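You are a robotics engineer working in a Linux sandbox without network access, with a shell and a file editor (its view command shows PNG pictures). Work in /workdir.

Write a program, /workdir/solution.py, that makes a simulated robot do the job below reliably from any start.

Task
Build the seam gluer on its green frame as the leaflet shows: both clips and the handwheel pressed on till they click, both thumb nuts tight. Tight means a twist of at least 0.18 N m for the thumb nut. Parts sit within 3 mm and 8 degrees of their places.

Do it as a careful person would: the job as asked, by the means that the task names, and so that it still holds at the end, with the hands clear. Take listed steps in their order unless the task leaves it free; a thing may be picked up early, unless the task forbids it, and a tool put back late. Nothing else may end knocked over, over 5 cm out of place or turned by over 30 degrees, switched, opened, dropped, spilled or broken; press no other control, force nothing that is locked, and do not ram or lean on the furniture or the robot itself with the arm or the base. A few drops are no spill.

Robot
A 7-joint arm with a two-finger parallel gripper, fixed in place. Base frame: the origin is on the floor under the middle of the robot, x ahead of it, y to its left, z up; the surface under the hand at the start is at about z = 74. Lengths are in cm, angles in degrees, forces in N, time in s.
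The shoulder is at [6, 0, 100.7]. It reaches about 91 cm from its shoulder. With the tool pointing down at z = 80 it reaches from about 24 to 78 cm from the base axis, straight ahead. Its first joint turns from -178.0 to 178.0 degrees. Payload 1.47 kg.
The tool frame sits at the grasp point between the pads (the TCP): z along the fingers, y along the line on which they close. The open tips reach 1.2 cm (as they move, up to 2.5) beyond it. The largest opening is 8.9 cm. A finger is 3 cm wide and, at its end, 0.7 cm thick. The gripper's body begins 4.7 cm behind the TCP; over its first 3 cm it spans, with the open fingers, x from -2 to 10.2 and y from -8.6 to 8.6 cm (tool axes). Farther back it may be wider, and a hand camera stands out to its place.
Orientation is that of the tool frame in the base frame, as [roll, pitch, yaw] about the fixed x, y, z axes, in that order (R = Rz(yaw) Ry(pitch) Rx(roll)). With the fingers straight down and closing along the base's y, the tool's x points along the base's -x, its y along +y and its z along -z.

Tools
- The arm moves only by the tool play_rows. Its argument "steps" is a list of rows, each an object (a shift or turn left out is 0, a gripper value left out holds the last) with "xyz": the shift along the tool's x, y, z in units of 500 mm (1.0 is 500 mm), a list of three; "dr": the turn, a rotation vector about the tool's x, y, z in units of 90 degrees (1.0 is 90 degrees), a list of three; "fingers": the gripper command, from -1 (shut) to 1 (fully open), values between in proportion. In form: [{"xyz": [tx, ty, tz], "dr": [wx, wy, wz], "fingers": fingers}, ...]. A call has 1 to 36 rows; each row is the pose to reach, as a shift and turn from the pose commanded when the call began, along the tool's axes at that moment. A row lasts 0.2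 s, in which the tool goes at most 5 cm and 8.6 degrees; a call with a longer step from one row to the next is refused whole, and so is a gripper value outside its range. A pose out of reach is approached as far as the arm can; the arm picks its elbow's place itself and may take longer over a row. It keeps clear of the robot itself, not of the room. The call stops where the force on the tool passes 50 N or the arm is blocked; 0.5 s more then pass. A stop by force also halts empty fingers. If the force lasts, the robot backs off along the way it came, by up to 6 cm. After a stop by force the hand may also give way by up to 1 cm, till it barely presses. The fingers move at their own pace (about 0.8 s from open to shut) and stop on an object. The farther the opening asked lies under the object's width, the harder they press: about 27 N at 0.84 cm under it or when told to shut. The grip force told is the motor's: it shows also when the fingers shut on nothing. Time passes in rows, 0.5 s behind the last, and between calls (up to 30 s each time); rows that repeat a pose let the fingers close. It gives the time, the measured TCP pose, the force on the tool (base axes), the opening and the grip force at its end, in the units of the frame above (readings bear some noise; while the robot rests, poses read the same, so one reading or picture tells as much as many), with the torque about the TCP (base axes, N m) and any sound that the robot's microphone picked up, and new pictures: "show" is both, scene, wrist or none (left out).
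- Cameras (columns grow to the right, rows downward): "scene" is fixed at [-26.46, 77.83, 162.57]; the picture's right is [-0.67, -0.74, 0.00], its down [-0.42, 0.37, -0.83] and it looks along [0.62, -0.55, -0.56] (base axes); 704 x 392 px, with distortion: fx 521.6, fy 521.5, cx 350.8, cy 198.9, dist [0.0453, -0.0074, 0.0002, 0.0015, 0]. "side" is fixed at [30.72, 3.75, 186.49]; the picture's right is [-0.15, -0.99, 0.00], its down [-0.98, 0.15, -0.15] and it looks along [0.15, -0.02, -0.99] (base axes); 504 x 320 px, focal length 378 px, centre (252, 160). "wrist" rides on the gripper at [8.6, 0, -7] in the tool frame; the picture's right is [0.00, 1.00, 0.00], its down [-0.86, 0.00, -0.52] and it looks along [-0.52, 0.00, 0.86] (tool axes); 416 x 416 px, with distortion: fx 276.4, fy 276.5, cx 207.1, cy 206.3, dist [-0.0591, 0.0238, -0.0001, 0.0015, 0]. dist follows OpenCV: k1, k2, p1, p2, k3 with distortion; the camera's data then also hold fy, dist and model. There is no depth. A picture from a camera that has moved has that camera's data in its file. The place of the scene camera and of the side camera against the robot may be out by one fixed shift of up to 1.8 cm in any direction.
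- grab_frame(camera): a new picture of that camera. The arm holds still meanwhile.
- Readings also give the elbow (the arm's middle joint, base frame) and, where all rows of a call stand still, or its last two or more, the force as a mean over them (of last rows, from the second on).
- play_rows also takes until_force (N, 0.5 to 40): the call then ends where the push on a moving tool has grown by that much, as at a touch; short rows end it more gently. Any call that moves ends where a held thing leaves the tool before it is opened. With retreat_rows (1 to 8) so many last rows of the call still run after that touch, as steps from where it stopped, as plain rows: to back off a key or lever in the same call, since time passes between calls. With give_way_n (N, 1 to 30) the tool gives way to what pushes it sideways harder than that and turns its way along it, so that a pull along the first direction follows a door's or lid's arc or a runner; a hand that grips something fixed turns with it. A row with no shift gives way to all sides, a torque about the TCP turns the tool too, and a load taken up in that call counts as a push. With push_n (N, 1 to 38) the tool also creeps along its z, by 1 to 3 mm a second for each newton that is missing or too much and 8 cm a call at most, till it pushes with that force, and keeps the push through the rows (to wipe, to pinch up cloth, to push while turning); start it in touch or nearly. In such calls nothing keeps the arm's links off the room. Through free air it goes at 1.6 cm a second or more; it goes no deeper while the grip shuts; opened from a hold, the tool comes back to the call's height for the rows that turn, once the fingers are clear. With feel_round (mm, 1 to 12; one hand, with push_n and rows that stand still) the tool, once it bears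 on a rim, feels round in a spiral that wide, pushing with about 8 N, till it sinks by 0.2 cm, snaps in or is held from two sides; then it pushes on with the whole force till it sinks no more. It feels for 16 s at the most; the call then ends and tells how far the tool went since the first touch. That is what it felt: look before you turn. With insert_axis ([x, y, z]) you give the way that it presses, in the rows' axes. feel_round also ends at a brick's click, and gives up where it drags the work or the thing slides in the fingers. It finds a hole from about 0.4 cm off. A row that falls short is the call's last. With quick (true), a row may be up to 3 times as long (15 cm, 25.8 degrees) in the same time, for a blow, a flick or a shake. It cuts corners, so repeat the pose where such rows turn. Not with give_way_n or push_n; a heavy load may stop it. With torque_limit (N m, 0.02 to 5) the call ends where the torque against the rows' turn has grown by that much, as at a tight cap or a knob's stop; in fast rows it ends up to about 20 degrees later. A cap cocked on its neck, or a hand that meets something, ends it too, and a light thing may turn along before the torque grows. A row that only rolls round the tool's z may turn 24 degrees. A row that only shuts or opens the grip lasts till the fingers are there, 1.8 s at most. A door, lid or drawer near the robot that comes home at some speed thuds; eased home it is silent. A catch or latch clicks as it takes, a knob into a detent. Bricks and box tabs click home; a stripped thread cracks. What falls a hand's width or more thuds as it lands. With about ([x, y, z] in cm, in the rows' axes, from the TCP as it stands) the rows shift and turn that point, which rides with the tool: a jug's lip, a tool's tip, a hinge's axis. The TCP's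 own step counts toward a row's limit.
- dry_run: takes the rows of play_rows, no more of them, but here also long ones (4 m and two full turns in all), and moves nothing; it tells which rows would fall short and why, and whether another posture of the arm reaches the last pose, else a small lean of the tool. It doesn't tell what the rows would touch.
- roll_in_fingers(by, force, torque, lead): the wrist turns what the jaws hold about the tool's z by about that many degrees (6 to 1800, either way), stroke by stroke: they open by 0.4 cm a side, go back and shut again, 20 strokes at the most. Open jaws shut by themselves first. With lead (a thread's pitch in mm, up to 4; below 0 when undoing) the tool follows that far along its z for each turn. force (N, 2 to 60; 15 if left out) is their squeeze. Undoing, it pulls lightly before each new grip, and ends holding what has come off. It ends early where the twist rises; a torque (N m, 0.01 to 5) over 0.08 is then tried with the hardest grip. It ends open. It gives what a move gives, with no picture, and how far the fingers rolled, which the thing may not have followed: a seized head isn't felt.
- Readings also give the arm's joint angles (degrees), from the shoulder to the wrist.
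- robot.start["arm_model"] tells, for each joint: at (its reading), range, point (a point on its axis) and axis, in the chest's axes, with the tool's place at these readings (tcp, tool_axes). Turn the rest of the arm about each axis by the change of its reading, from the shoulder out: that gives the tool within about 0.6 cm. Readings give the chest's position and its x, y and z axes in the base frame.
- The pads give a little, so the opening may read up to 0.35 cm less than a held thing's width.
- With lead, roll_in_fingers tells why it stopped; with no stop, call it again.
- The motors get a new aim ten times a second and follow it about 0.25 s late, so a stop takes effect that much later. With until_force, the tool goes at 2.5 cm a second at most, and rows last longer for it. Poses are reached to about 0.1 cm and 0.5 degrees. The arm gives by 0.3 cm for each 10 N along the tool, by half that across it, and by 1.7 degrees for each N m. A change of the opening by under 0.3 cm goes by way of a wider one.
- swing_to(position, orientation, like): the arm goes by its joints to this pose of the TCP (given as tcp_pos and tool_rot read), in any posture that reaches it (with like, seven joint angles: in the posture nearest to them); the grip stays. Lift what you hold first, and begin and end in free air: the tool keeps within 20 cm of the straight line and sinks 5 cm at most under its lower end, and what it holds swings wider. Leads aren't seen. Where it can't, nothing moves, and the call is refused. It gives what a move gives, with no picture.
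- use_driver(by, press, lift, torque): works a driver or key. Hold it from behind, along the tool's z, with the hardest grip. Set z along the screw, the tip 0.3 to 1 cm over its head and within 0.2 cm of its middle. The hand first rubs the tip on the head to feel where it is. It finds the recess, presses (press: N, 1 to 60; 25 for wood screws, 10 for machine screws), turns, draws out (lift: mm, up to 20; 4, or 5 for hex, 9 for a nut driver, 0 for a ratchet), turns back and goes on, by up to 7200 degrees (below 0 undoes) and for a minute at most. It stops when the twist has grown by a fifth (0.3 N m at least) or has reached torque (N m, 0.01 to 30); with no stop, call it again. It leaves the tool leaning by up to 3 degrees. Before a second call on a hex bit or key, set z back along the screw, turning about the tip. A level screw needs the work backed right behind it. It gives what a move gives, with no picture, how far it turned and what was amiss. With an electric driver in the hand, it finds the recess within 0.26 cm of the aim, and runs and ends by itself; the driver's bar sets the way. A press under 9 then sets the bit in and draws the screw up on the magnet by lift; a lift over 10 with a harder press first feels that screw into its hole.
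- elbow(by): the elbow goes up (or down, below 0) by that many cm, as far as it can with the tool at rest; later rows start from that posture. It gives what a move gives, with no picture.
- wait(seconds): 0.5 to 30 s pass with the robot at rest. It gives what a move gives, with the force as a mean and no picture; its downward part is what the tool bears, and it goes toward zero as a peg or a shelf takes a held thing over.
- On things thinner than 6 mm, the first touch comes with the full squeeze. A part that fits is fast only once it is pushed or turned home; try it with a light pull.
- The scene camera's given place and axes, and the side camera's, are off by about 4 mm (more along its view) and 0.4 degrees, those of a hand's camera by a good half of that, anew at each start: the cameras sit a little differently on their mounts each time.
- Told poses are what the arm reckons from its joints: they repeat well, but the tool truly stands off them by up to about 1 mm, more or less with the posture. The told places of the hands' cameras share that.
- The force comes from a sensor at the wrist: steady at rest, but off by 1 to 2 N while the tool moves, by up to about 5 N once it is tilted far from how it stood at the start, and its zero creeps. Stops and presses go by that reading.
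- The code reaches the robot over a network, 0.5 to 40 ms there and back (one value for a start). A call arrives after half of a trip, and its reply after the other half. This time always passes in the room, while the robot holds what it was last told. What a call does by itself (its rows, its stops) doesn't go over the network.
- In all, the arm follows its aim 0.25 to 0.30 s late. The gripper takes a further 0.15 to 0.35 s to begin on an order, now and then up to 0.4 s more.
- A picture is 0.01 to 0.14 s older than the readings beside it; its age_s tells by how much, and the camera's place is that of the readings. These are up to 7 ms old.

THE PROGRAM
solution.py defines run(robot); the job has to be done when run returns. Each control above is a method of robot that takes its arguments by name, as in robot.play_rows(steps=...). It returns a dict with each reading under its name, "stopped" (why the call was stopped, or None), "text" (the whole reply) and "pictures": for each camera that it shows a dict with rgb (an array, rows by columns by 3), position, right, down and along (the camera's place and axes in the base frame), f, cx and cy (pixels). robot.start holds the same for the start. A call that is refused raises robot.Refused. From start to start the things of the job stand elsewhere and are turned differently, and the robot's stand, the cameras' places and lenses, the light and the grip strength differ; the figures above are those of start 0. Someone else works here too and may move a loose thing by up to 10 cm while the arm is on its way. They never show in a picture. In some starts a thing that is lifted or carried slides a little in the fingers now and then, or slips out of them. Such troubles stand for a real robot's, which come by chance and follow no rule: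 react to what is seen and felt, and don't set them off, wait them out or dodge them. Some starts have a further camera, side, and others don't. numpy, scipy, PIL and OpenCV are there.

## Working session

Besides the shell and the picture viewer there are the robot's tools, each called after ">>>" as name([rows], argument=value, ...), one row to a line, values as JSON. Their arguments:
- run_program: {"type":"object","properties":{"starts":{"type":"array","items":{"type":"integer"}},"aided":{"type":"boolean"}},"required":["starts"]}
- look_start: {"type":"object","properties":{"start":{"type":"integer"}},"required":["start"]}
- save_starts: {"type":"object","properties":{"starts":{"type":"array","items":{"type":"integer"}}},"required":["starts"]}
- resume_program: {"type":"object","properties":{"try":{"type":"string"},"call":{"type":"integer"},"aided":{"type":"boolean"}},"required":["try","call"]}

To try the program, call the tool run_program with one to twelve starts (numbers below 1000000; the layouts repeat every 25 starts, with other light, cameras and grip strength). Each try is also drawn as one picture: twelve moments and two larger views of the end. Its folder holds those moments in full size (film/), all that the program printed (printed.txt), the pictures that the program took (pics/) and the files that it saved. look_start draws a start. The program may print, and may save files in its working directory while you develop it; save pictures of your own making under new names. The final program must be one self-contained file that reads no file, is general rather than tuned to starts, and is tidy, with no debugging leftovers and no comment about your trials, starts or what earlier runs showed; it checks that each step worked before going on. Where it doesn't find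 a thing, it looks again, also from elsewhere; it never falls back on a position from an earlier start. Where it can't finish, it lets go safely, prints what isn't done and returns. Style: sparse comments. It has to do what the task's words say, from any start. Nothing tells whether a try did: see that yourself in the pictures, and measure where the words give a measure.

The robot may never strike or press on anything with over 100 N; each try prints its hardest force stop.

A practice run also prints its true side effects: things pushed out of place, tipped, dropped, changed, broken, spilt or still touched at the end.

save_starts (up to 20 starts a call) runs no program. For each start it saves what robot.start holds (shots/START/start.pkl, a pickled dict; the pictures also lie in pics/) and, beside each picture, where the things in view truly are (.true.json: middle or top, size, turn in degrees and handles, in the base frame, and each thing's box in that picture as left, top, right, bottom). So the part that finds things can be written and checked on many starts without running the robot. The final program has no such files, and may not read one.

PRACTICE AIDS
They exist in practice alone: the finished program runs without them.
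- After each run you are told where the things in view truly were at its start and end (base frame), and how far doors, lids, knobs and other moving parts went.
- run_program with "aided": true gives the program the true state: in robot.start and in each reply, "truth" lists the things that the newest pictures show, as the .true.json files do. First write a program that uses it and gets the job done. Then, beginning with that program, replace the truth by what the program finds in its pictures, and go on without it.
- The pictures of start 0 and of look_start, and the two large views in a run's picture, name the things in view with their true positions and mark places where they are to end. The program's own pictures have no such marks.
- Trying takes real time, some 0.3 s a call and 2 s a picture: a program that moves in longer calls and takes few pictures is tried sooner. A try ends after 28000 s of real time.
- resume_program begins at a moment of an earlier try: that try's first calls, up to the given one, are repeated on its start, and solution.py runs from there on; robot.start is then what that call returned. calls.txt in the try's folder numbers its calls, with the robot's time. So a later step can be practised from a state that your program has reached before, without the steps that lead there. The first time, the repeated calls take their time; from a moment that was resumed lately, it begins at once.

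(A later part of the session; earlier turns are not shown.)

```bash
cd /workdir; head -c 29000 src/i_work.py
```

```text
# ---------------------------------------------------------------- the job

# The leaflet's steps: the part, its seats in the frame's axes, the height where it first meets anything,
# and how far above its seat it may be let go where the fingers have no room.
STEPS = (
    (PAN, [(0, 0, 1.0)], 7.4, 0.3),
    (LOW, [(0, -7.42, 4.0), (0, 7.42, 4.0)], 12.6, 1.0),
    (STEEL, [(0, 0, 5.8)], 13.0, 0.2),
    (ROD, [(2.78, 0, 6.6)], 13.0, 1.9),
    (TALL, [(0, -7.42, 5.83), (0, 7.42, 5.83)], 12.6, 0.3),
    (RUBBER, [(0, 0, 9.6)], 13.0, 0.2),
    (BLOCK, [(0, -7.42, 9.67), (0, 7.42, 9.67)], 12.6, 0.3),
    (CLIP, [(0, -7.42, 11.83), (0, 7.42, 11.83)], 12.6, 0.0),
    (WHEEL, [(0, -9.9, 5.8)], 5.8, 0.0),
    (PLATE, [(6.2, 0, 7.0)], 8.2, 0.7),
    (FEED, [(-5.52, 0, 7.4)], 10.6, 2.7),
    (GUIDE, [(-5.52, -4.4, 8.0), (-5.52, 4.4, 8.0)], 10.6, 0.2),
    (NUT, [(-6.92, -4.4, 10.05), (-6.92, 4.4, 10.05)], 10.6, 0.0),
)
THREAD, PITCH, TWIST = 0.85, 0.1, 0.25
LATCHING = (CLIP, WHEEL)


class Job:
    def __init__(self, robot):
        self.arm, self.scene = Arm(robot), Scene(74.0)
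        self.held = self.grip = self.width = None
        self.clues, self.fallen = [], set()
        self.undone = [(kind, seat, *rest) for kind, seats, *rest in STEPS for seat in seats]

    # Moving and looking

    def room(self, *but):
        return Room(self.scene, self.held, *but)

    def travel(self, goal, opening=None):
        start, room, hanging = self.arm.aim, self.room(), 4.0
        if self.held:
            hanging = max(hanging, apply(inv(self.grip), self.held.kind.shape.wire)[:, 2].max())
        elif room.tightness(line(start, goal, 3.0), max(self.arm.width, opening or 0), 1.5) < np.inf:
            return self.arm.move(goal, opening=opening)
        if opening is None or opening < self.arm.width:
            return self.arm.move(room.aloft(start, hanging), room.aloft(goal, hanging), goal, opening=opening)
        self.arm.move(room.aloft(start, hanging))
        self.arm.move(room.aloft(goal, hanging), goal, opening=opening)

    def views_from(self, poses):
        views = []
        for T in poses:
            if not self.scene.frame:
                self.arm.move(T, opening=FULL_OPENING)
            elif self.room().tightness([T], FULL_OPENING, 1.0) < np.inf:
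                self.travel(T, FULL_OPENING)
            else:
                continue
            views.append(self.arm.look())
        return views

    def flats(self, views):
        return [Flat(v, v.on_level([[v.c[0], 0.8 * v.c[1]]], self.scene.table)[0], min(42, 1.25 * (v.camera[2, 3] - self.scene.table)))
                for v in views]

    def sweep(self, turned=0):
        z = self.scene.table
        near = [tool(around(45, a + turned, z + 28), a + turned) for a in (-50, -27, -2, 22, 46)]
        far = [tool(around(60, a + turned, z + 24.5), a + turned, 31) for a in (52, 36, 18, -2, -24)]
        return self.views_from(near + far)

    def survey(self):
        scene = self.scene
        self.arm.call("swing_to", position=[50, 0, 108], orientation=[180, 0, 0], like=[0, 0, 0, 97, 0, 88, 0])
        views = []
        for turned in (0, 10, -10):
            views += self.sweep(turned)
            found = scene.search(FRAME, self.flats(views), scene.usual_rests(FRAME), tries=3)
            if found and found[0].score > 0.25:
                break
        else:
            raise Mishap("the frame isn't in sight")
        T = pose(found[0].T[:3, 3]) @ turn(EZ, heading(found[0].T[:3, 0]))
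        scene.things = [Thing(FRAME, T)]
        scene.frame = scene.things[0]
        scene.find_borders(self.flats(views))
        views += self.views_from([T @ turn(EZ, yaw) @ tool((out, 0, z), 0, lean) for yaw, lean, out, z in (
            (-90, 0, 9, 20), (-45, 20, 0, 19), (0, 0, 9, 20), (0, 25, -2, 20), (45, -10, 8, 22), (90, 0, 9, 20))])
        showing = [v for v in views if v.shows(apply(T, [FRAME.middle]), margin=30).all()]
        scene.frame.T, self.arm.correction = calibrate(FRAME.shape, T, showing, finger_shape(self.arm.width))
        scene.table = scene.frame.T[2, 3]
        for view in views:
            view.camera = view.camera @ self.arm.correction
        flats = self.flats(views)
        scene.take_stock(flats, 0.55)
        scene.take_stock(flats, 0.35)
        scene.add_holders(views)
        scene.first_views, scene.first_spots = views, [t.middle for t in scene.things if t.loose]

    def views_of(self, spot, turns):
        """Pictures of a spot from above, with the camera toward each of these sides."""
        radius, azimuth = np.linalg.norm((spot - SHOULDER)[:2]), heading(spot - SHOULDER)
        height = max(spot[2] + 12, self.scene.table + 19.5)
        if radius > 68:
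            return self.views_from([tool(around(62, azimuth + a / 8, height + 2), azimuth + a / 3, 28) for a in turns])
        poses = [tool((*spot[:2], height), azimuth + a) @ shift(2.5) for a in turns]
        return self.views_from([self.room().aloft(T) for T in poses])

    def look_for(self, kind):
        """Looks where there are clues, then everywhere, till a loose part of this kind is found."""
        scene, fallen = self.scene, kind in self.fallen
        looks = [functools.partial(self.views_of, spot, (-70, 0, 70)) for spot in self.clues]
        looks += [self.sweep, lambda: self.views_of(scene.frame.middle, (-140, -70, 0, 70, 140)), lambda: self.sweep(10)]
        self.clues, seen, checked = [], [], []
        for look in looks:
            views = look()
            scene.recheck(views)
            for guess in scene.find_stray(kind, self.flats(views), fallen)[:2]:
                if guess.score > 0.3 and all(np.linalg.norm(guess.middle - spot) > 2.5 for spot in checked):
                    checked.append(guess.middle)
                    close = self.views_of(guess.middle, (-100, -35, 35, 100))
                    seen = apart(seen + scene.find_stray(kind, self.flats(close), fallen))
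                    if seen and seen[0].score > 0.55:
                        return scene.things.append(seen[0])
        if not seen or seen[0].score < 0.3:
            raise Mishap(f"no {kind.name} is in sight")
        scene.things.append(seen[0])

    # Taking

    def plan(self, thing, place):
        room = self.room(thing)
        direct = choose_plan(room, thing, [place], 9.0 if thing.regrips < 2 else 25.0)
        return direct or choose_plan(room, thing, spare_places(room, thing), 30.0) or choose_plan(room, thing, [place], 25.0)

    def approach(self, thing, place):
        """Goes above the thing and makes sure where it lies. Gives the plan for taking it, or None."""
        arm, plan = self.arm, self.plan(thing, place)
        for _ in range(4):
            if plan:
                self.travel(raised(plan.at, HOVER), max(plan.opening, 5.5))
            views = [arm.look()] if plan else self.views_of(thing.middle, (-60, 0, 60))
            seen = self.scene.confirm(thing, views)
            if not seen:
                self.scene.things.remove(thing)
                self.clues = [thing.middle]
                raise Mishap(f"the {thing.kind.name} isn't where it was")
            thing.T = seen.T
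            self.scene.refine_near(thing, views)
            plan = self.plan(thing, place)
            if not plan or (gap(arm.pose, raised(plan.at, HOVER)) < 1.6 and angle(arm.pose, plan.at) < 17):
                return plan
        self.travel(raised(plan.at, HOVER), plan.opening)
        return plan

    def drag(self, thing):
        """Draws a part that can't be gripped to a better spot, with the fingertips on top of it."""
        arm, drag = self.arm, choose_drag(self.room(thing), thing)
        thing.shunned = []
        if not drag:
            raise Mishap(f"there is no way to take the {thing.kind.name}")
        at, by = drag
        self.travel(raised(at, HOVER), 0)
        if arm.probe(raised(at, 1.0), 6, 0.5) and not arm.probe(raised(at, -0.6), 3, 0.1):
            start = arm.pose
            arm.rise(-0.35, step=0.1)
            arm.probe(pose(by) @ raised(start, -0.35), 14, 0.5)
            thing.T = shift(*(arm.pose - start)[:2, 3]) @ thing.T
        arm.rise(HOVER)

    def take(self, thing, plan):
        arm = self.arm
        arm.move(raised(plan.at, HOVER), opening=plan.opening)
        if arm.probe(raised(plan.at, 1.0), 6, 0.5):
            arm.probe(plan.at, 5, 0.2)
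        if gap(arm.pose, plan.at) < 0.3:
            arm.fingers(0)
            if -0.45 < arm.width - plan.width < 0.25:
                self.held, self.grip, self.width = thing, plan.grip @ inv(plan.at) @ arm.pose, arm.width
                return arm.rise(HOVER)
            arm.fingers(plan.opening)
        thing.shunned.append(plan.at)
        arm.rise(HOVER)
        raise Mishap(f"the grip on the {thing.kind.name} failed")

    def check_hold(self):
        if abs(self.arm.width - self.width) > 0.4:
            raise Mishap(f"the {self.held.kind.name} slipped")

    def see_held(self, view):
        """Corrects the grip. The part is taken to have slid or turned between the pads only on clear signs."""
        shape, start = self.held.kind.shape, view.hand @ inv(self.grip)
        others, R = self.scene.near(start[:3, 3], 12, self.held), view.hand[:3, :3]
        level = np.c_[unit(np.cross(R[:, 1], EZ)), R[:, 1], EZ]
        firm = np.kron(np.eye(2), level) @ np.diag([0.2, 0.03, 0.005, *np.radians([0.1, 0.05, 0.3])])
        loose = np.kron(np.eye(2), R) @ np.diag([0.4, 0.04, 0.4, *np.radians([0.5, 6, 0.5])])
        T, share = polish(shape, fit(shape, start, [view], firm, others, (7, 5, 3, 2, 1.5))[0], [view], firm, others)
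        guesses = [nudge(start, np.r_[R @ [dx, 0, dz], np.radians(tip) * R[:, 1]]) for dx, dz, tip in (
            (0, 0, 0), (0, 0.5, 0), (0.6, 0, 0), (-0.6, 0, 0), (0, 0, 14), (0, 0, -14), (0, 1, 0), (0, 0, 30), (0, 0, -30))]
        slid = best_fit(fit(shape, guess, [view], loose, others, (9, 5, 3, 2, 1.5, 1.5)) for guess in guesses)[0]
        slid, slid_share = polish(shape, slid, [view], loose, others)
        self.debug = share, slid_share, slid, T
        if slid_share > max(1.2 * share, share + 0.12, 0.35):
            self.grip = inv(slid) @ view.hand
        elif share > 0.3:
            self.grip = inv(nudge(T, np.r_[(start - T)[:3, 3] * (0.5 if gap(start, T) < 0.2 else 0), 0, 0, 0])) @ view.hand

    # Putting

    def line_up(self, plan):
        """Brings the held part to where its way into the place begins. Gives the tool's last pose, and the drop."""
        arm, place, goal = self.arm, plan.place, plan.goal
        self.travel(place.lookout @ goal @ self.grip)
        for _ in range(3):
            self.check_hold()
            self.see_held(arm.look())
            goal = place.kind.nearest_twin(goal, arm.pose @ inv(self.grip))
            at = goal @ self.grip
            cost, drop = place.rate(self.room(), at, plan.width)
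            if cost == np.inf and (gap(at, plan.goal @ plan.grip) > 0.6 or angle(at, plan.goal @ plan.grip) > 5):
                raise Mishap(f"the {place.kind.name} has slid too far")
            if gap(arm.pose, place.lookout @ at) < 0.4 and angle(arm.pose, at) < 3:
                break
            arm.move(place.lookout @ at)
        arm.move(*([raised(place.start @ at, place.lookout[2, 3])] if place.kind is WHEEL else []), place.start @ at)
        return at, drop if cost < np.inf else plan.drop

    def insert(self, goal, way):
        """Feeds the held part along way, feeling for the opening if it meets a rim. Gives whether it got there."""
        arm = self.arm
        for at_rim in (False, True):
            if at_rim:
                arm.feel(way)
            if (goal - arm.pose)[:3, 3] @ way > 0:
                arm.probe(pose(0.1 * way) @ goal, 7, 0.25)
            self.check_hold()
            if (goal - arm.pose)[:3, 3] @ way < 0.3:
                return True
        return False

    def press(self, at, way):
        """Pushes the held part home, harder and harder. Gives whether it clicked."""
        arm = self.arm
        arm.heard["snap"] = 0
        if self.insert(pose(-0.55 * way) @ at, way):
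            for beyond in (0.6, 1.2, 1.8):
                if not arm.heard["snap"]:
                    arm.probe(pose(beyond * way) @ at, 25, 0.12)
        return arm.heard["snap"] > 0

    def put(self, plan):
        arm, place = self.arm, plan.place
        for _ in range(3):
            at, drop = self.line_up(plan)
            free = arm.force
            if place.seated and place.kind in LATCHING:
                home = self.press(at, place.way)
            else:
                home = self.insert(raised(at, drop), place.way)
            arm.ease(place.way, free)
            if home:
                return self.let_go(at @ inv(self.grip), max(place.lead - drop, HOVER))
            self.check_hold()
            arm.move(place.start @ at, step=1.0)
        raise Mishap(f"the {place.kind.name} doesn't go in")

    def let_go(self, T, rise):
        self.arm.fingers(self.arm.width + 0.55)
        self.held.T, self.held = T, None
        self.arm.rise(rise)

    def set_down(self):
        """Puts the held part on a free patch of the table, however it hangs in the fingers."""
        arm, room, thing = self.arm, self.room(), self.held
        places = spare_places(room, thing)
        ways = [(place.rate(room, goal @ self.grip, self.width)[0], goal @ self.grip) for place in places for goal in place.goals()]
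        cost, at = min(ways, key=lambda way: way[0])
        if cost == np.inf or abs(arm.width - self.width) > 0.4:
            at = tool((*places[0].T[:2, 3], self.scene.table + fingertip(arm.width)), 0)
        self.travel(raised(at, 10))
        free = arm.force
        arm.probe(raised(at, -0.3), 4, 0.25)
        arm.ease(-EZ, free)
        self.let_go(arm.pose @ inv(self.grip), HOVER)
        thing.regrips, thing.shunned = thing.regrips + 1, []

    def recover(self):
        """Gets the hand into free air and empties it. Notes where a lost part may have fallen."""
        arm, thing = self.arm, self.held
        height = self.scene.table + 19.5 - arm.aim[2, 3]
        if height > 0.5:
            arm.follow(line(arm.aim, raised(arm.aim, min(height, HOVER + 5)), 1.2))
        if thing and arm.width > 0.3:
            self.set_down()
        elif thing:
            here, back = arm.pose[:3, 3], (thing.middle - arm.pose[:3, 3]) * [1, 1, 0]
            steps = np.linspace(0, 1, int(np.linalg.norm(back) / 16) + 2)
            self.clues = [np.r_[(here + back * s)[:2], self.scene.table] for s in (steps[1:] + steps[:-1]) / 2]
            self.fallen.add(thing.kind)
            self.scene.things.remove(thing)
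            self.held = None

    # Finishing

    def inspect(self, thing):
        """Gives whether the part sits where it was put; if not, its pose is corrected."""
        views = [self.arm.look()]
        if self.scene.astray(thing, views) is not None:
            views += self.views_of(thing.middle, (-60, 60))
            T = self.scene.astray(thing, views)
            hangs = T is not None and np.linalg.norm((T - thing.T)[:2, 3]) < 0.4
            if hangs and thing.kind in (LOW, TALL, BLOCK, PLATE, FEED, GUIDE):
                self.tamp(thing, 10)
                T = self.scene.astray(thing, self.views_of(thing.middle, (-60, 0, 60)))
            if T is not None:
                thing.T = T
                return False
        return True

    def tamp(self, thing, force):
        """Presses a part into its place with the shut fingers."""
        arm, room, yaw = self.arm, self.room(thing), heading(self.scene.frame.T[:3, 0])
        way, spot, turns = -EZ, np.r_[thing.middle[:2], apply(thing.T, thing.kind.shape.wire)[:, 2].max()], (0, 90, -90)
        if thing.kind is WHEEL:
            way, spot, turns = thing.T[:3, 1], thing.middle - 2.55 * thing.T[:3, 1] - 0.5 * EZ, (-90,)
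        at = max((raised(tool(spot, yaw + a), fingertip(0)) for a in turns), key=lambda T: room.clearance(T, 0))
        start = pose(-1.2 * way) @ at
        self.travel(raised(start, HOVER), 0)
        if arm.probe(start, force, 0.3):
            arm.probe(pose(force / STIFFNESS * way) @ at, force, 0.15)
        arm.move(pose(-1.2 * way) @ arm.pose, raised(start, HOVER), step=1.0)

    def mind_latches(self):
        """A latch pops as it comes loose. They are all pressed again till a snap has answered each pop."""
        heard = self.arm.heard
        heard["snap"] = 0
        for thing in 2 * [t for t in self.scene.things if t.kind in LATCHING and not t.loose]:
            if heard["pop"] > heard["snap"]:
                self.tamp(thing, 20)
        if heard["pop"] > heard["snap"]:
            print("A clip or the handwheel may be loose.")
        heard.clear()

    def tighten(self, nut):
        """Runs the nut down its stud. Gives whether the twist was reached after a fair number of turns."""
        arm, rolled, tight = self.arm, 0.0, False
        nut.T = raised(nut.T, -THREAD)
        spot = apply(nut.T, [0, 0, 0.65 + fingertip(2.6)])
        at = tool(spot, heading(spot - SHOULDER))
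        self.travel(raised(at, HOVER), 3.6)
        arm.probe(at, 5, 0.3)
        for _ in range(9):
            arm.call("roll_in_fingers", by=720, lead=10 * PITCH, torque=TWIST)
            rolled += float(re.search(r"fingers rolled: (-?[\d.]+)", arm.reply["text"])[1])
            stop = arm.reply["stopped"] or ""
            tight = "torque" in stop and rolled > 0.4 * 360 * THREAD / PITCH
            if tight or "hold nothing" in stop:
                break
            if "torque" in stop:
                arm.call("roll_in_fingers", by=-180)
            arm.move(pose(spot, arm.aim[:3, :3]), opening=3.6)
        arm.rise(HOVER)
        return tight

    def attempt(self, place):
        """Takes a part to its place, or to where it can be taken better. Gives whether it is seated."""
        kind, scene = place.kind, self.scene
        if not scene.loose(kind) or self.clues:
            self.look_for(kind)
        thing = min(scene.loose(kind), key=lambda t: len(t.shunned) + 0.01 * gap(t.T, place.T))
        plan = self.approach(thing, place)
        if not plan or len(thing.shunned) > 2:
            self.drag(thing)
            return False
        self.take(thing, plan)
        self.put(plan)
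        if plan.place is not place:
            thing.regrips, thing.shunned = thing.regrips + 1, []
            return False
        fast = kind is not NUT or self.tighten(thing)
        if kind not in LATCHING and not (self.inspect(thing) and fast):
            raise Mishap(f"the {kind.name} doesn't sit right")
        thing.loose = False
        return True

    def mount(self, kind, seat, mouth, drop):
        place = Place(kind, self.scene.frame.T @ shift(*seat), mouth + 1.0 - seat[2], drop, seated=True)
        for k in range(12):
            try:
                if k:
                    self.recover()
                if self.attempt(place):
                    return
            except Mishap as mishap:
                print(f"{mishap}; trying again")
        raise Mishap(f"the {kind.name} couldn't be seated")

    def build(self):
        self.survey()
        while self.undone:
            self.mount(*self.undone[0])
            self.mind_latches()
            self.undone.pop(0)


def run(robot):
    job = Job(robot)
    try:
        job.build()
    except Mishap as mishap:
        print(f"Stopped: {mishap}. Not done:", ", ".join(kind.name for kind, *_ in job.undone))
    try:
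        job.recover()
        job.arm.move(job.room().aloft(job.arm.aim, 12))
    except Mishap as mishap:
        print(f"The hand couldn't be drawn back: {mishap}")
```

```bash
cd /workdir; cat src/f_scene.py src/g_arm.py
```

```text
# ---------------------------------------------------------------- what lies where

TABLE_FRONT, CRADLE_LIFT = 35, 0.44
LEDGES = (0.2, 1.2, 2.4, 5.0, 7.6)


class Thing:
    def __init__(self, kind, T, score=1.0):
        self.kind, self.T, self.score = kind, T, score
        self.loose, self.shunned, self.regrips = kind in PARTS, [], 0

    @property
    def middle(self):
        return apply(self.T, self.kind.middle)


def apart(things):
    """The best thing at each spot, best first."""
    kept = []
    for thing in sorted(things, key=lambda t: -t.score):
        if thing.score > 0.2 and all(np.linalg.norm(thing.middle - t.middle) > 2.5 for t in kept):
            kept.append(thing)
    return kept


class Scene:
    """The things found so far, and the walls and boards around them."""

    def __init__(self, table):
        self.table = table
        self.things, self.borders = [], []
        self.first_views, self.first_spots = [], []
        self.frame = None

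    def solids(self, *but):
        return [(t.kind.shape, t.T) for t in self.things if t not in but] + self.borders

    def near(self, point, radius, *but):
        """The solids that come within radius of the point."""
        local = [(s, T, apply(inv(T), point)) for s, T in self.solids(*but)]
        return [(s, T) for s, T, p in local if np.linalg.norm(p - np.clip(p, s.low, s.high)) < radius]

    def usual_rests(self, kind):
        lifts = {PLATE: (0, 0.7, 1.4), FEED: (0, 0.7, 1.4), STEEL: (1.2,), RUBBER: (1.8,), ROD: (2.6,), WHEEL: (CRADLE_LIFT,)}
        return [kind.lying(np.eye(4), self.table + lift) for lift in lifts.get(kind, (0,))]

    def settle(self, kind, T, views, *but, free=False, trust=0.0):
        """The thing fitted to the pictures from about this pose. trust stands in for a colour that doesn't suit."""
        slack = leeway(0.5, 0.3 if kind.round == 1 else 0.03, 0.2, 8)
        if free or kind in (PLATE, FEED):
            slack = leeway(0.5, 0.8, 10, 8)
        others, P = self.near(apply(T, kind.middle), 12, *but), apply(T, kind.shape.wire[::23]) + 0.2 * EZ
        if len(views) > 1:
            worth = [v.shows(P, others).mean() / gap(v.camera, T) for v in views]
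            views = [views[k] for k in np.argsort(worth)[-5:] if worth[k] > 0] or views[:1]
        reach = int(np.clip(0.7 * views[0].f[0] / min(gap(v.camera, T) for v in views), 5, 14))
        T, share = fit(kind.shape, T, views, slack, others, (reach, 5, 3, 2, 1.5))
        inside = self.bordered(apply(T, kind.shape.wire[::9])).mean() > 0.1
        return Thing(kind, T, 0.0 if inside else share * max(colour_fit(kind, T, views, others), trust))

    def search(self, kind, flats, rests, tries=24, free=False):
        """The places where the pictures may show such a thing, best first."""
        seeds, views = [], [flat.view for flat in flats]
        lookalikes = kind.lookalikes if rests[0][2, 2] > 0.99 else [np.eye(4)]
        for flat in flats:
            spots = [spot for rest in rests for spot in flat.spots(kind, rest, 30)]
            middles = np.reshape([apply(T, kind.middle) for _, T in spots], (-1, 3))
            seeds += itertools.compress(spots, flat.view.shows(middles + [0, 0, 0.3], self.solids()) & ~self.taken(kind, middles))
        tried, found = [], []
        for _, T in sorted(seeds, key=lambda seed: -seed[0]):
            if len(tried) < tries and all(gap(T, U) > 0.7 or angle(T, kind.nearest_twin(U, T)) > 20 for U in tried):
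                tried.append(T)
                found += [self.settle(kind, T @ S, views, free=free) for S in lookalikes]
        found = sorted(found, key=lambda t: -t.score)
        found += [self.settle(kind, t.T, views, free=free) for t in found[:5]]
        return sorted(found, key=lambda t: -t.score)

    def find_stray(self, kind, flats, fallen):
        """The places where a part may lie that has been moved or has fallen, best first."""
        views, rests = [flat.view for flat in flats], steady_rests(kind)
        found = self.search(kind, flats, self.usual_rests(kind), 16)[:6]
        for R in rests:
            found += self.search(kind, flats, [kind.lying(R, self.table)], 12)[:4]
        found = self.weigh(found, views, fallen)
        if not found or found[0].score < 0.65:
            lifted = [self.search(kind, flats, [kind.lying(R, self.table + z) for z in LEDGES], 16, True)[:4] for R in rests]
            found = apart(found + self.weigh(sum(lifted, []), views, fallen))
        return apart(self.weigh([self.best_lie(t, views) for t in found[:3]], views, fallen) + found)

    def best_lie(self, thing, views):
        """Tries the other ways in which a part could lie at this spot, also on a slant."""
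        kind, (T, rest) = thing.kind, resting(thing.kind, thing.T)
        yaw, floor = heading((T @ inv(RESTS[rest]))[:3, 0]), apply(T, kind.shape.wire)[:, 2].min()
        found = [thing]
        for R, a in itertools.product(steady_rests(kind), (0, 90, 180, 270)):
            for level in {self.table, max(self.table, round(floor, 1))}:
                U = kind.lying(turn(EZ, yaw + a) @ R, level)
                U = shift(*(thing.middle - apply(U, kind.middle))[:2]) @ U
                found.append(self.settle(kind, U, views, free=level > self.table))
        found = sorted(found, key=lambda t: -t.score)[:4]
        found += [self.settle(kind, t.T, views, free=True) for t in found]
        best = max(found, key=lambda t: t.score * (1 if self.grounded(kind, t.T, 2, 0.15) is None else 1.07))
        return Thing(kind, resting(kind, best.T)[0], best.score)

    def grounded(self, kind, T, tilt=4.0, height=0.5):
        """The pose laid flat on the table or on the part's holder if it nearly lies there, else None."""
        U, rest = resting(kind, T)
        upright, middle = U @ inv(RESTS[rest]), apply(T, kind.middle)
        cradled = kind is WHEEL and any(t.kind is CRADLE and gap(t.T, T) < 3 for t in self.things)
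        for lift in (0, REST.shape.high[2]) if kind in (PLATE, FEED) else (CRADLE_LIFT * cradled,):
            U = kind.lying(turn(EZ, heading(upright[:3, 0])) @ RESTS[rest], self.table + lift)
            off = middle - apply(U, kind.middle)
            if upright[2, 2] > np.cos(np.radians(tilt)) and abs(off[2]) < height:
                return shift(*off[:2]) @ U

    def weigh(self, found, views, fallen):
        """Marks down what few pictures show, and what was to be seen before the part fell."""
        weighed = []
        for thing in found:
            P = apply(thing.T, thing.kind.shape.wire[::7])
            if P[:, 2].min() > self.table - 0.5 and not self.taken(thing.kind, thing.middle[None])[0]:
                sight = sum(v.shows(P + [0, 0, 0.2], self.near(thing.middle, 20)).mean() for v in views)
                score = thing.score * min(0.55 + 0.3 * sight, 1)
                if fallen and all(np.linalg.norm(thing.middle - spot) > 3 for spot in self.first_spots):
                    before = [v for v in self.first_views if v.shows(P).mean() > 0.5]
                    score -= 0.7 * max(self.settle(thing.kind, thing.T, before).score - 0.2, 0) if before else 0
                weighed.append(Thing(thing.kind, self.above_table(thing.kind, thing.T), score))
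        return apart(weighed)

    def astray(self, thing, views):
        """The pose of a part that clearly isn't at its known place, else None."""
        shape, others = thing.kind.shape, self.near(thing.middle, 15, thing)
        if not self.in_sight(thing, views, 0.15):
            return None
        share = polish(shape, thing.T, views, leeway(0.05, 0.05, 0.5, 0.5), others)[1]
        guesses = [nudge(thing.T, np.r_[0, 0, up, np.radians(tilt) @ thing.T[:3, :3].T]) for up, tilt in (
            (0, (0, 0, 0)), (0.7, (0, 0, 0)), (1.5, (0, 0, 0)), (2.5, (0, 0, 0)), (1, (10, 0, 0)), (1, (-10, 0, 0)), (1, (0, 15, 0)), (1, (0, -15, 0)))]
        T, best = best_fit(fit(shape, guess, views, leeway(0.3, 0.5, 6, 3), others, (9, 5, 3, 2, 1.5)) for guess in guesses)
        self.debug = share, best, T
        T = thing.kind.nearest_twin(T, thing.T)
        off = np.abs(apply(T, thing.kind.middle) - thing.middle) > (0.28, 0.28, 0.4)
        return T if share < 0.25 or (best > 1.15 * share and (off.any() or angle(T, thing.T) > 7)) else None

    def lacks(self, kind):
        return kind.count - sum(t.kind is kind for t in self.things)

    def loose(self, kind):
        return [t for t in self.things if t.kind is kind and t.loose]

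    def take_stock(self, flats, least):
        """Adds the things that are lacking, as far as the pictures show them that well."""
        for kind in (RUBBER, PAN, PLATE, FEED, CLIP, GUIDE, LOW, NUT, ROD, STEEL, REST, TALL, BLOCK, WHEEL):
            if self.lacks(kind):
                for thing in self.search(kind, flats, self.usual_rests(kind)):
                    if thing.score > least and self.lacks(kind) and not self.taken(kind, thing.middle[None])[0]:
                        self.things.append(Thing(kind, self.above_table(kind, thing.T), thing.score))

    def add_holders(self, views):
        """The rack under the rollers and the cradle under the handwheel."""
        for kind, holder in ((RUBBER, RACK), (WHEEL, CRADLE)):
            for thing in self.loose(kind):
                T = shift(*thing.T[:2, 3], self.table) @ turn(EZ, heading(thing.T[:3, 1]) - 90)
                self.things.append(self.settle(RACK, T, views) if holder is RACK else Thing(holder, T))

    def confirm(self, thing, views):
        """The thing as these pictures show it near its known pose, or None."""
        kind = thing.kind
        lookalikes = kind.lookalikes if thing.T[2, 2] > 0.99 else [np.eye(4)]
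        starts = [nudge(thing.T @ S, np.r_[d, 0, 0, 0, np.radians(a)]) for S in lookalikes
                  for d, a in (((0, 0), 0), ((0, 0), 14), ((0, 0), -14), ((0.6, 0), 0), ((-0.6, 0), 0), ((0, 0.6), 0), ((0, -0.6), 0))]
        found = [self.settle(kind, T, views, thing, trust=0.65) for T in starts]
        best = max(found, key=lambda t: t.score * (1.06 if angle(t.T, thing.T) < 45 else 1))
        if best.score > 0.4:
            others = self.near(best.middle, 12, thing)
            flat = self.grounded(kind, best.T, height=0.2 if kind in (STEEL, RUBBER, ROD) else 0.45)
            slack = leeway(0.3, 0.3, 3 if kind in (PLATE, FEED) else 0.3, 3) if flat is None else leeway(0.3, 0.005, 0.05, 3)
            T = polish(kind.shape, best.T if flat is None else flat, views, slack, others)[0]
            return Thing(kind, self.above_table(kind, T), best.score)

    def above_table(self, kind, T):
        return raised(T, max(self.table - apply(T, kind.shape.wire)[:, 2].min(), 0))

    def in_sight(self, thing, views, share=0.6):
        P, others = apply(thing.T, thing.kind.shape.wire[::7]) + [0, 0, 0.2], self.solids(thing)
        return [v for v in views if v.shows(P, others).mean() > share]

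    def refine_near(self, centre, views):
        for thing in self.things:
            if thing.loose and thing is not centre and gap(thing.T, centre.T) < 12 and self.in_sight(thing, views):
                seen = self.settle(thing.kind, thing.T, views, thing)
                thing.T = self.above_table(thing.kind, seen.T) if seen.score > 0.55 else thing.T

    def recheck(self, views):
        """Forgets the loose parts that are no longer where they were."""
        for thing in [t for t in self.things if t.loose]:
            showing = self.in_sight(thing, views)
            if showing and self.settle(thing.kind, thing.T, showing, thing).score < 0.35:
                self.things.remove(thing)

    def taken(self, kind, P):
        """Which points lie off the table or in a part that is known already."""
        out = self.bordered(P)
        if self.frame:
            out |= apply(inv(self.frame.T), P)[:, 0] < -TABLE_FRONT
        for thing in self.things:
            Q, shape = apply(inv(thing.T), P), thing.kind.shape
            if thing.kind in PARTS and (thing.kind is not PAN or kind is PAN or kind.grey):
                out |= np.all((Q > shape.low - 0.3) & (Q < shape.high + 0.3), 1)
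        return out

    def find_borders(self, flats):
        """Long straight edges at table level round the frame: leaning boards behind it, walls beside it."""
        self.borders = []
        depth, side = np.arange(13, 62, 0.25), np.arange(-80, 80, 0.5)
        grid = np.dstack([*np.meshgrid(depth, side, indexing="ij"), np.zeros((len(depth), len(side)))])
        for yaw, swings in ((0, range(-6, 7)), (90, (0,)), (-90, (0,))):
            lines = []
            for T in (self.frame.T @ turn(EZ, yaw + a) for a in swings):
                edge, seen = self.edge_map(flats, apply(T, grid), heading(T[:3, 1]))
                lined = ndimage.binary_closing(ndimage.uniform_filter1d(edge, 3, axis=1) > 0.4, np.ones((1, 7)))
                for i, run in ndimage.find_objects(ndimage.label(lined, [[0, 0, 0], [1, 1, 1], [0, 0, 0]])[0]):
                    a, b = side[run][[0, -1]]
                    ends = seen[i, :run.start][0, -6:].all(), seen[i, run.stop:][0, :6].all()
                    if b - a > (19 if all(ends) else 12) and yaw == 0:
                        a, b = a - (0.4 if ends[0] else 40), b + (0.4 if ends[1] else 40)
                        lines.append((depth[i][0] - edge[i, run].sum() / 20, T, depth[i][0], a, b, 15))
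                    elif b - a > 12 and yaw != 0 and lined[i].sum() > 0.6 * seen[i].sum():
                        lines.append((depth[i][0], T, depth[i][0], -99, 99, 0))
            for _, T, d, a, b, back in sorted(lines, key=lambda line: line[0]):
                if not self.bordered(apply(T, [[d + 3, np.clip(0, a + 1.5, b - 1.5), 1]])).any():
                    outline = [(d - 1, -1), (d - 1 + back, 27 if back else 80), (d + 60, 27), (d + 60, -1)]
                    self.borders.append((Shape([Prism(1, a, b, outline)], 99), T))

    def edge_map(self, flats, P, direction):
        """How clear an edge of that heading runs through each point of the table, and where any picture shows it."""
        edge, seen = np.zeros(P.shape[:2]), np.zeros(P.shape[:2])
        for flat in flats:
            plane = flat.edges(self.table)[round(direction / 180 * flat.WAYS) % flat.WAYS]
            at = np.float32((P[..., :2] - flat.xy[0, 0]) / flat.CELL)[..., ::-1].copy()
            edge += cv2.remap(cv2.dilate(plane, np.ones((3, 3), np.uint8)), at, None, cv2.INTER_LINEAR)
            seen += cv2.remap(flat.tints(self.table)[1], at, None, cv2.INTER_NEAREST)
        seen *= ~self.bordered(P.reshape(-1, 3)).reshape(seen.shape)
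        return edge * (seen > 0) / np.maximum(seen, 1), seen > 0

    def bordered(self, P):
        return np.any([np.zeros(len(P), bool)] + [shape.contains(apply(inv(T), P)) for shape, T in self.borders], 0)


# ---------------------------------------------------------------- the arm

SHOULDER = np.array([6.0, 0.0, 100.7])
UPPER_ARM, FOREARM, FULL_OPENING, STIFFNESS = 29.77, 35.12, 8.88, 20.0
DOWN = pose(R=np.diag([1.0, -1.0, -1.0]))


class Mishap(Exception):
    """Something went wrong that another attempt may mend."""


def tool(p, yaw, lean=0.0):
    """The tool pointing down with its camera toward yaw, its tip leaning toward the camera's side."""
    return pose(p) @ turn(EZ, yaw) @ turn(EY, -lean) @ DOWN


def around(radius, azimuth, z):
    return np.r_[SHOULDER[:2] + radius * turn(EZ, azimuth)[:2, 0], z]


def split(T):
    """Place, tilt and heading, the heading counted so that the wrist doesn't wind up."""
    axis, azimuth = np.array([T[1, 2], -T[0, 2], 0]), heading(T[:3, 3] - SHOULDER)
    tilt = unit(axis) * np.arctan2(np.linalg.norm(axis), -T[2, 2])
    return np.r_[T[:3, 3], tilt, azimuth + wrap(heading(cv2.Rodrigues(-tilt)[0] @ T[:3, 0]) - azimuth)]


def join(c):
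    return pose(c[:3], cv2.Rodrigues(c[3:6])[0]) @ turn(EZ, c[6]) @ DOWN


def line(A, B, step):
    """The poses after A on the way to B."""
    a, b = split(A), split(B)
    n = int(max(gap(A, B) / step, (abs(a[6] - b[6]) + np.degrees(np.linalg.norm(a[3:6] - b[3:6]))) / 7.5)) + 1
    return [join(a + (b - a) * (k + 1) / n) for k in range(n)]


def wrist(T):
    z = T[:3, 2]
    back = SHOULDER - T[:3, 3]
    return T[:3, 3] - 24.7 * z + 7.6 * unit(back - (back @ z) * z)


def strain(T):
    """How awkward the pose is for the arm: 0 at ease, infinite beyond its reach or its wrist's range."""
    out = wrist(T) - SHOULDER
    length, twist = np.linalg.norm(out), abs(split(T)[6] - heading(T[:3, 3] - SHOULDER))
    if not 14 < length < 64.6 or twist > 155:
        return np.inf
    bend = np.degrees(np.arccos((FOREARM ** 2 + length ** 2 - UPPER_ARM ** 2) / (2 * FOREARM * length)))
    forearm = turn(EZ, heading(out)) @ turn(EY, bend + 12.7 - np.degrees(np.arcsin(out[2] / length)))
    along, aside, up = T[:3, 2] @ forearm[:3, :3]
    flex = np.degrees(np.arccos(np.clip(along, -1, 1)))
    if flex < 8 or up > 0.3 * abs(aside):
        return np.inf
    return max(length - 62.5, 0) + max(25 - flex, 0) / 10 + max(twist - 95, 0) / 40


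def camera_pose(picture):
    U, _, V = np.linalg.svd(np.array([picture["right"], picture["down"], picture["along"]], float).T)
    return pose(picture["position"], U @ V)


class Arm:
    """aim is the pose last commanded, pose the one measured."""

    def __init__(self, robot):
        self.robot, self.reply, self.heard = robot, robot.start, collections.Counter()
        self.aim = self.pose
        self.mount = inv(self.pose) @ camera_pose(robot.start["pictures"]["wrist"])
        self.correction = np.eye(4)

    @property
    def pose(self):
        return reading_pose(self.reply)

    @property
    def width(self):
        return self.reply["gripper_width"]

    @property
    def force(self):
        return np.array(self.reply["contact_force"], float)

    def call(self, name, **arguments):
        """Gives whether the call ran to its end."""
        try:
            self.reply = getattr(self.robot, name)(**arguments)
        except self.robot.Refused as refusal:
            raise Mishap(f"the robot refused a move ({refusal})") from None
        self.aim = self.pose
        self.heard.update(re.findall(r"\w+", " ".join(re.findall(r"heard: (.*)", self.reply["text"]))))
        return not self.reply["stopped"] and "out of reach" not in self.reply["text"]

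    def follow(self, poses, opening=None, **options):
        fingers = {} if opening is None else {"fingers": float(np.clip(2 * opening / FULL_OPENING - 1, -1, 1))}
        for i in range(0, len(poses), 36):
            way = [self.aim] + poses[i:i + 36]
            steps = [inv(way[0]) @ T for T in way[1:]]
            rows = [{"xyz": (S[:3, 3] / 50).tolist(), "dr": (rotvec(S) * 2 / np.pi).tolist(), **fingers} for S in steps]
            ran = self.call("play_rows", steps=rows, **options)
            aim = way[-1] if ran else min(line(way[0], way[-1], 0.05), key=lambda T: gap(T, self.pose))
            if ran and "until_force" in options:
                self.aim = aim
            elif "push_n" not in options and gap(aim, self.pose) < 0.3 and angle(aim, self.pose) < 1.5:
                miss = np.r_[self.pose[:3, 3] - aim[:3, 3], rotvec(self.pose @ inv(aim))]
                self.aim = nudge(aim, 0.2 * miss * ran)
            if not ran:
                return False
        return True

    def move(self, *goals, opening=None, step=4.0):
        """Through free air, by way of each goal."""
        poses = [self.aim]
        for goal in goals:
            poses += line(poses[-1], goal, step)
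        if not self.follow(poses[1:], opening):
            raise Mishap(f"a move fell short ({self.reply['stopped'] or 'out of reach'})")

    def rise(self, by, step=1.5):
        self.move(raised(self.aim, by), step=step)

    def probe(self, goal, force, step):
        """Toward the goal till something resists. Gives whether the way was free."""
        return self.follow(line(self.aim, goal, step), until_force=force)

    def feel(self, way):
        """Feels round for an opening, pushing along way."""
        free = self.force
        self.follow([self.aim] * 5, push_n=10, feel_round=4, insert_axis=(way @ self.aim[:3, :3]).tolist())
        self.ease(way, free)

    def ease(self, way, free):
        """Takes back the push along way, till the force reads as it did in free air."""
        back = min((self.force - free) @ way + 1, 0) / STIFFNESS
        if back < -0.08:
            self.follow([pose(back * way * k / 4) @ self.aim for k in (1, 2, 3, 4)])
            self.aim = self.pose

    def fingers(self, opening):
        self.follow([self.aim] * 2, opening)

    def look(self):
        picture = self.robot.grab_frame(camera="wrist")["pictures"]["wrist"]
        camera = camera_pose(picture)
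        return View(picture, camera @ self.correction, camera @ inv(self.mount), finger_screen(round(self.width, 1)))
```

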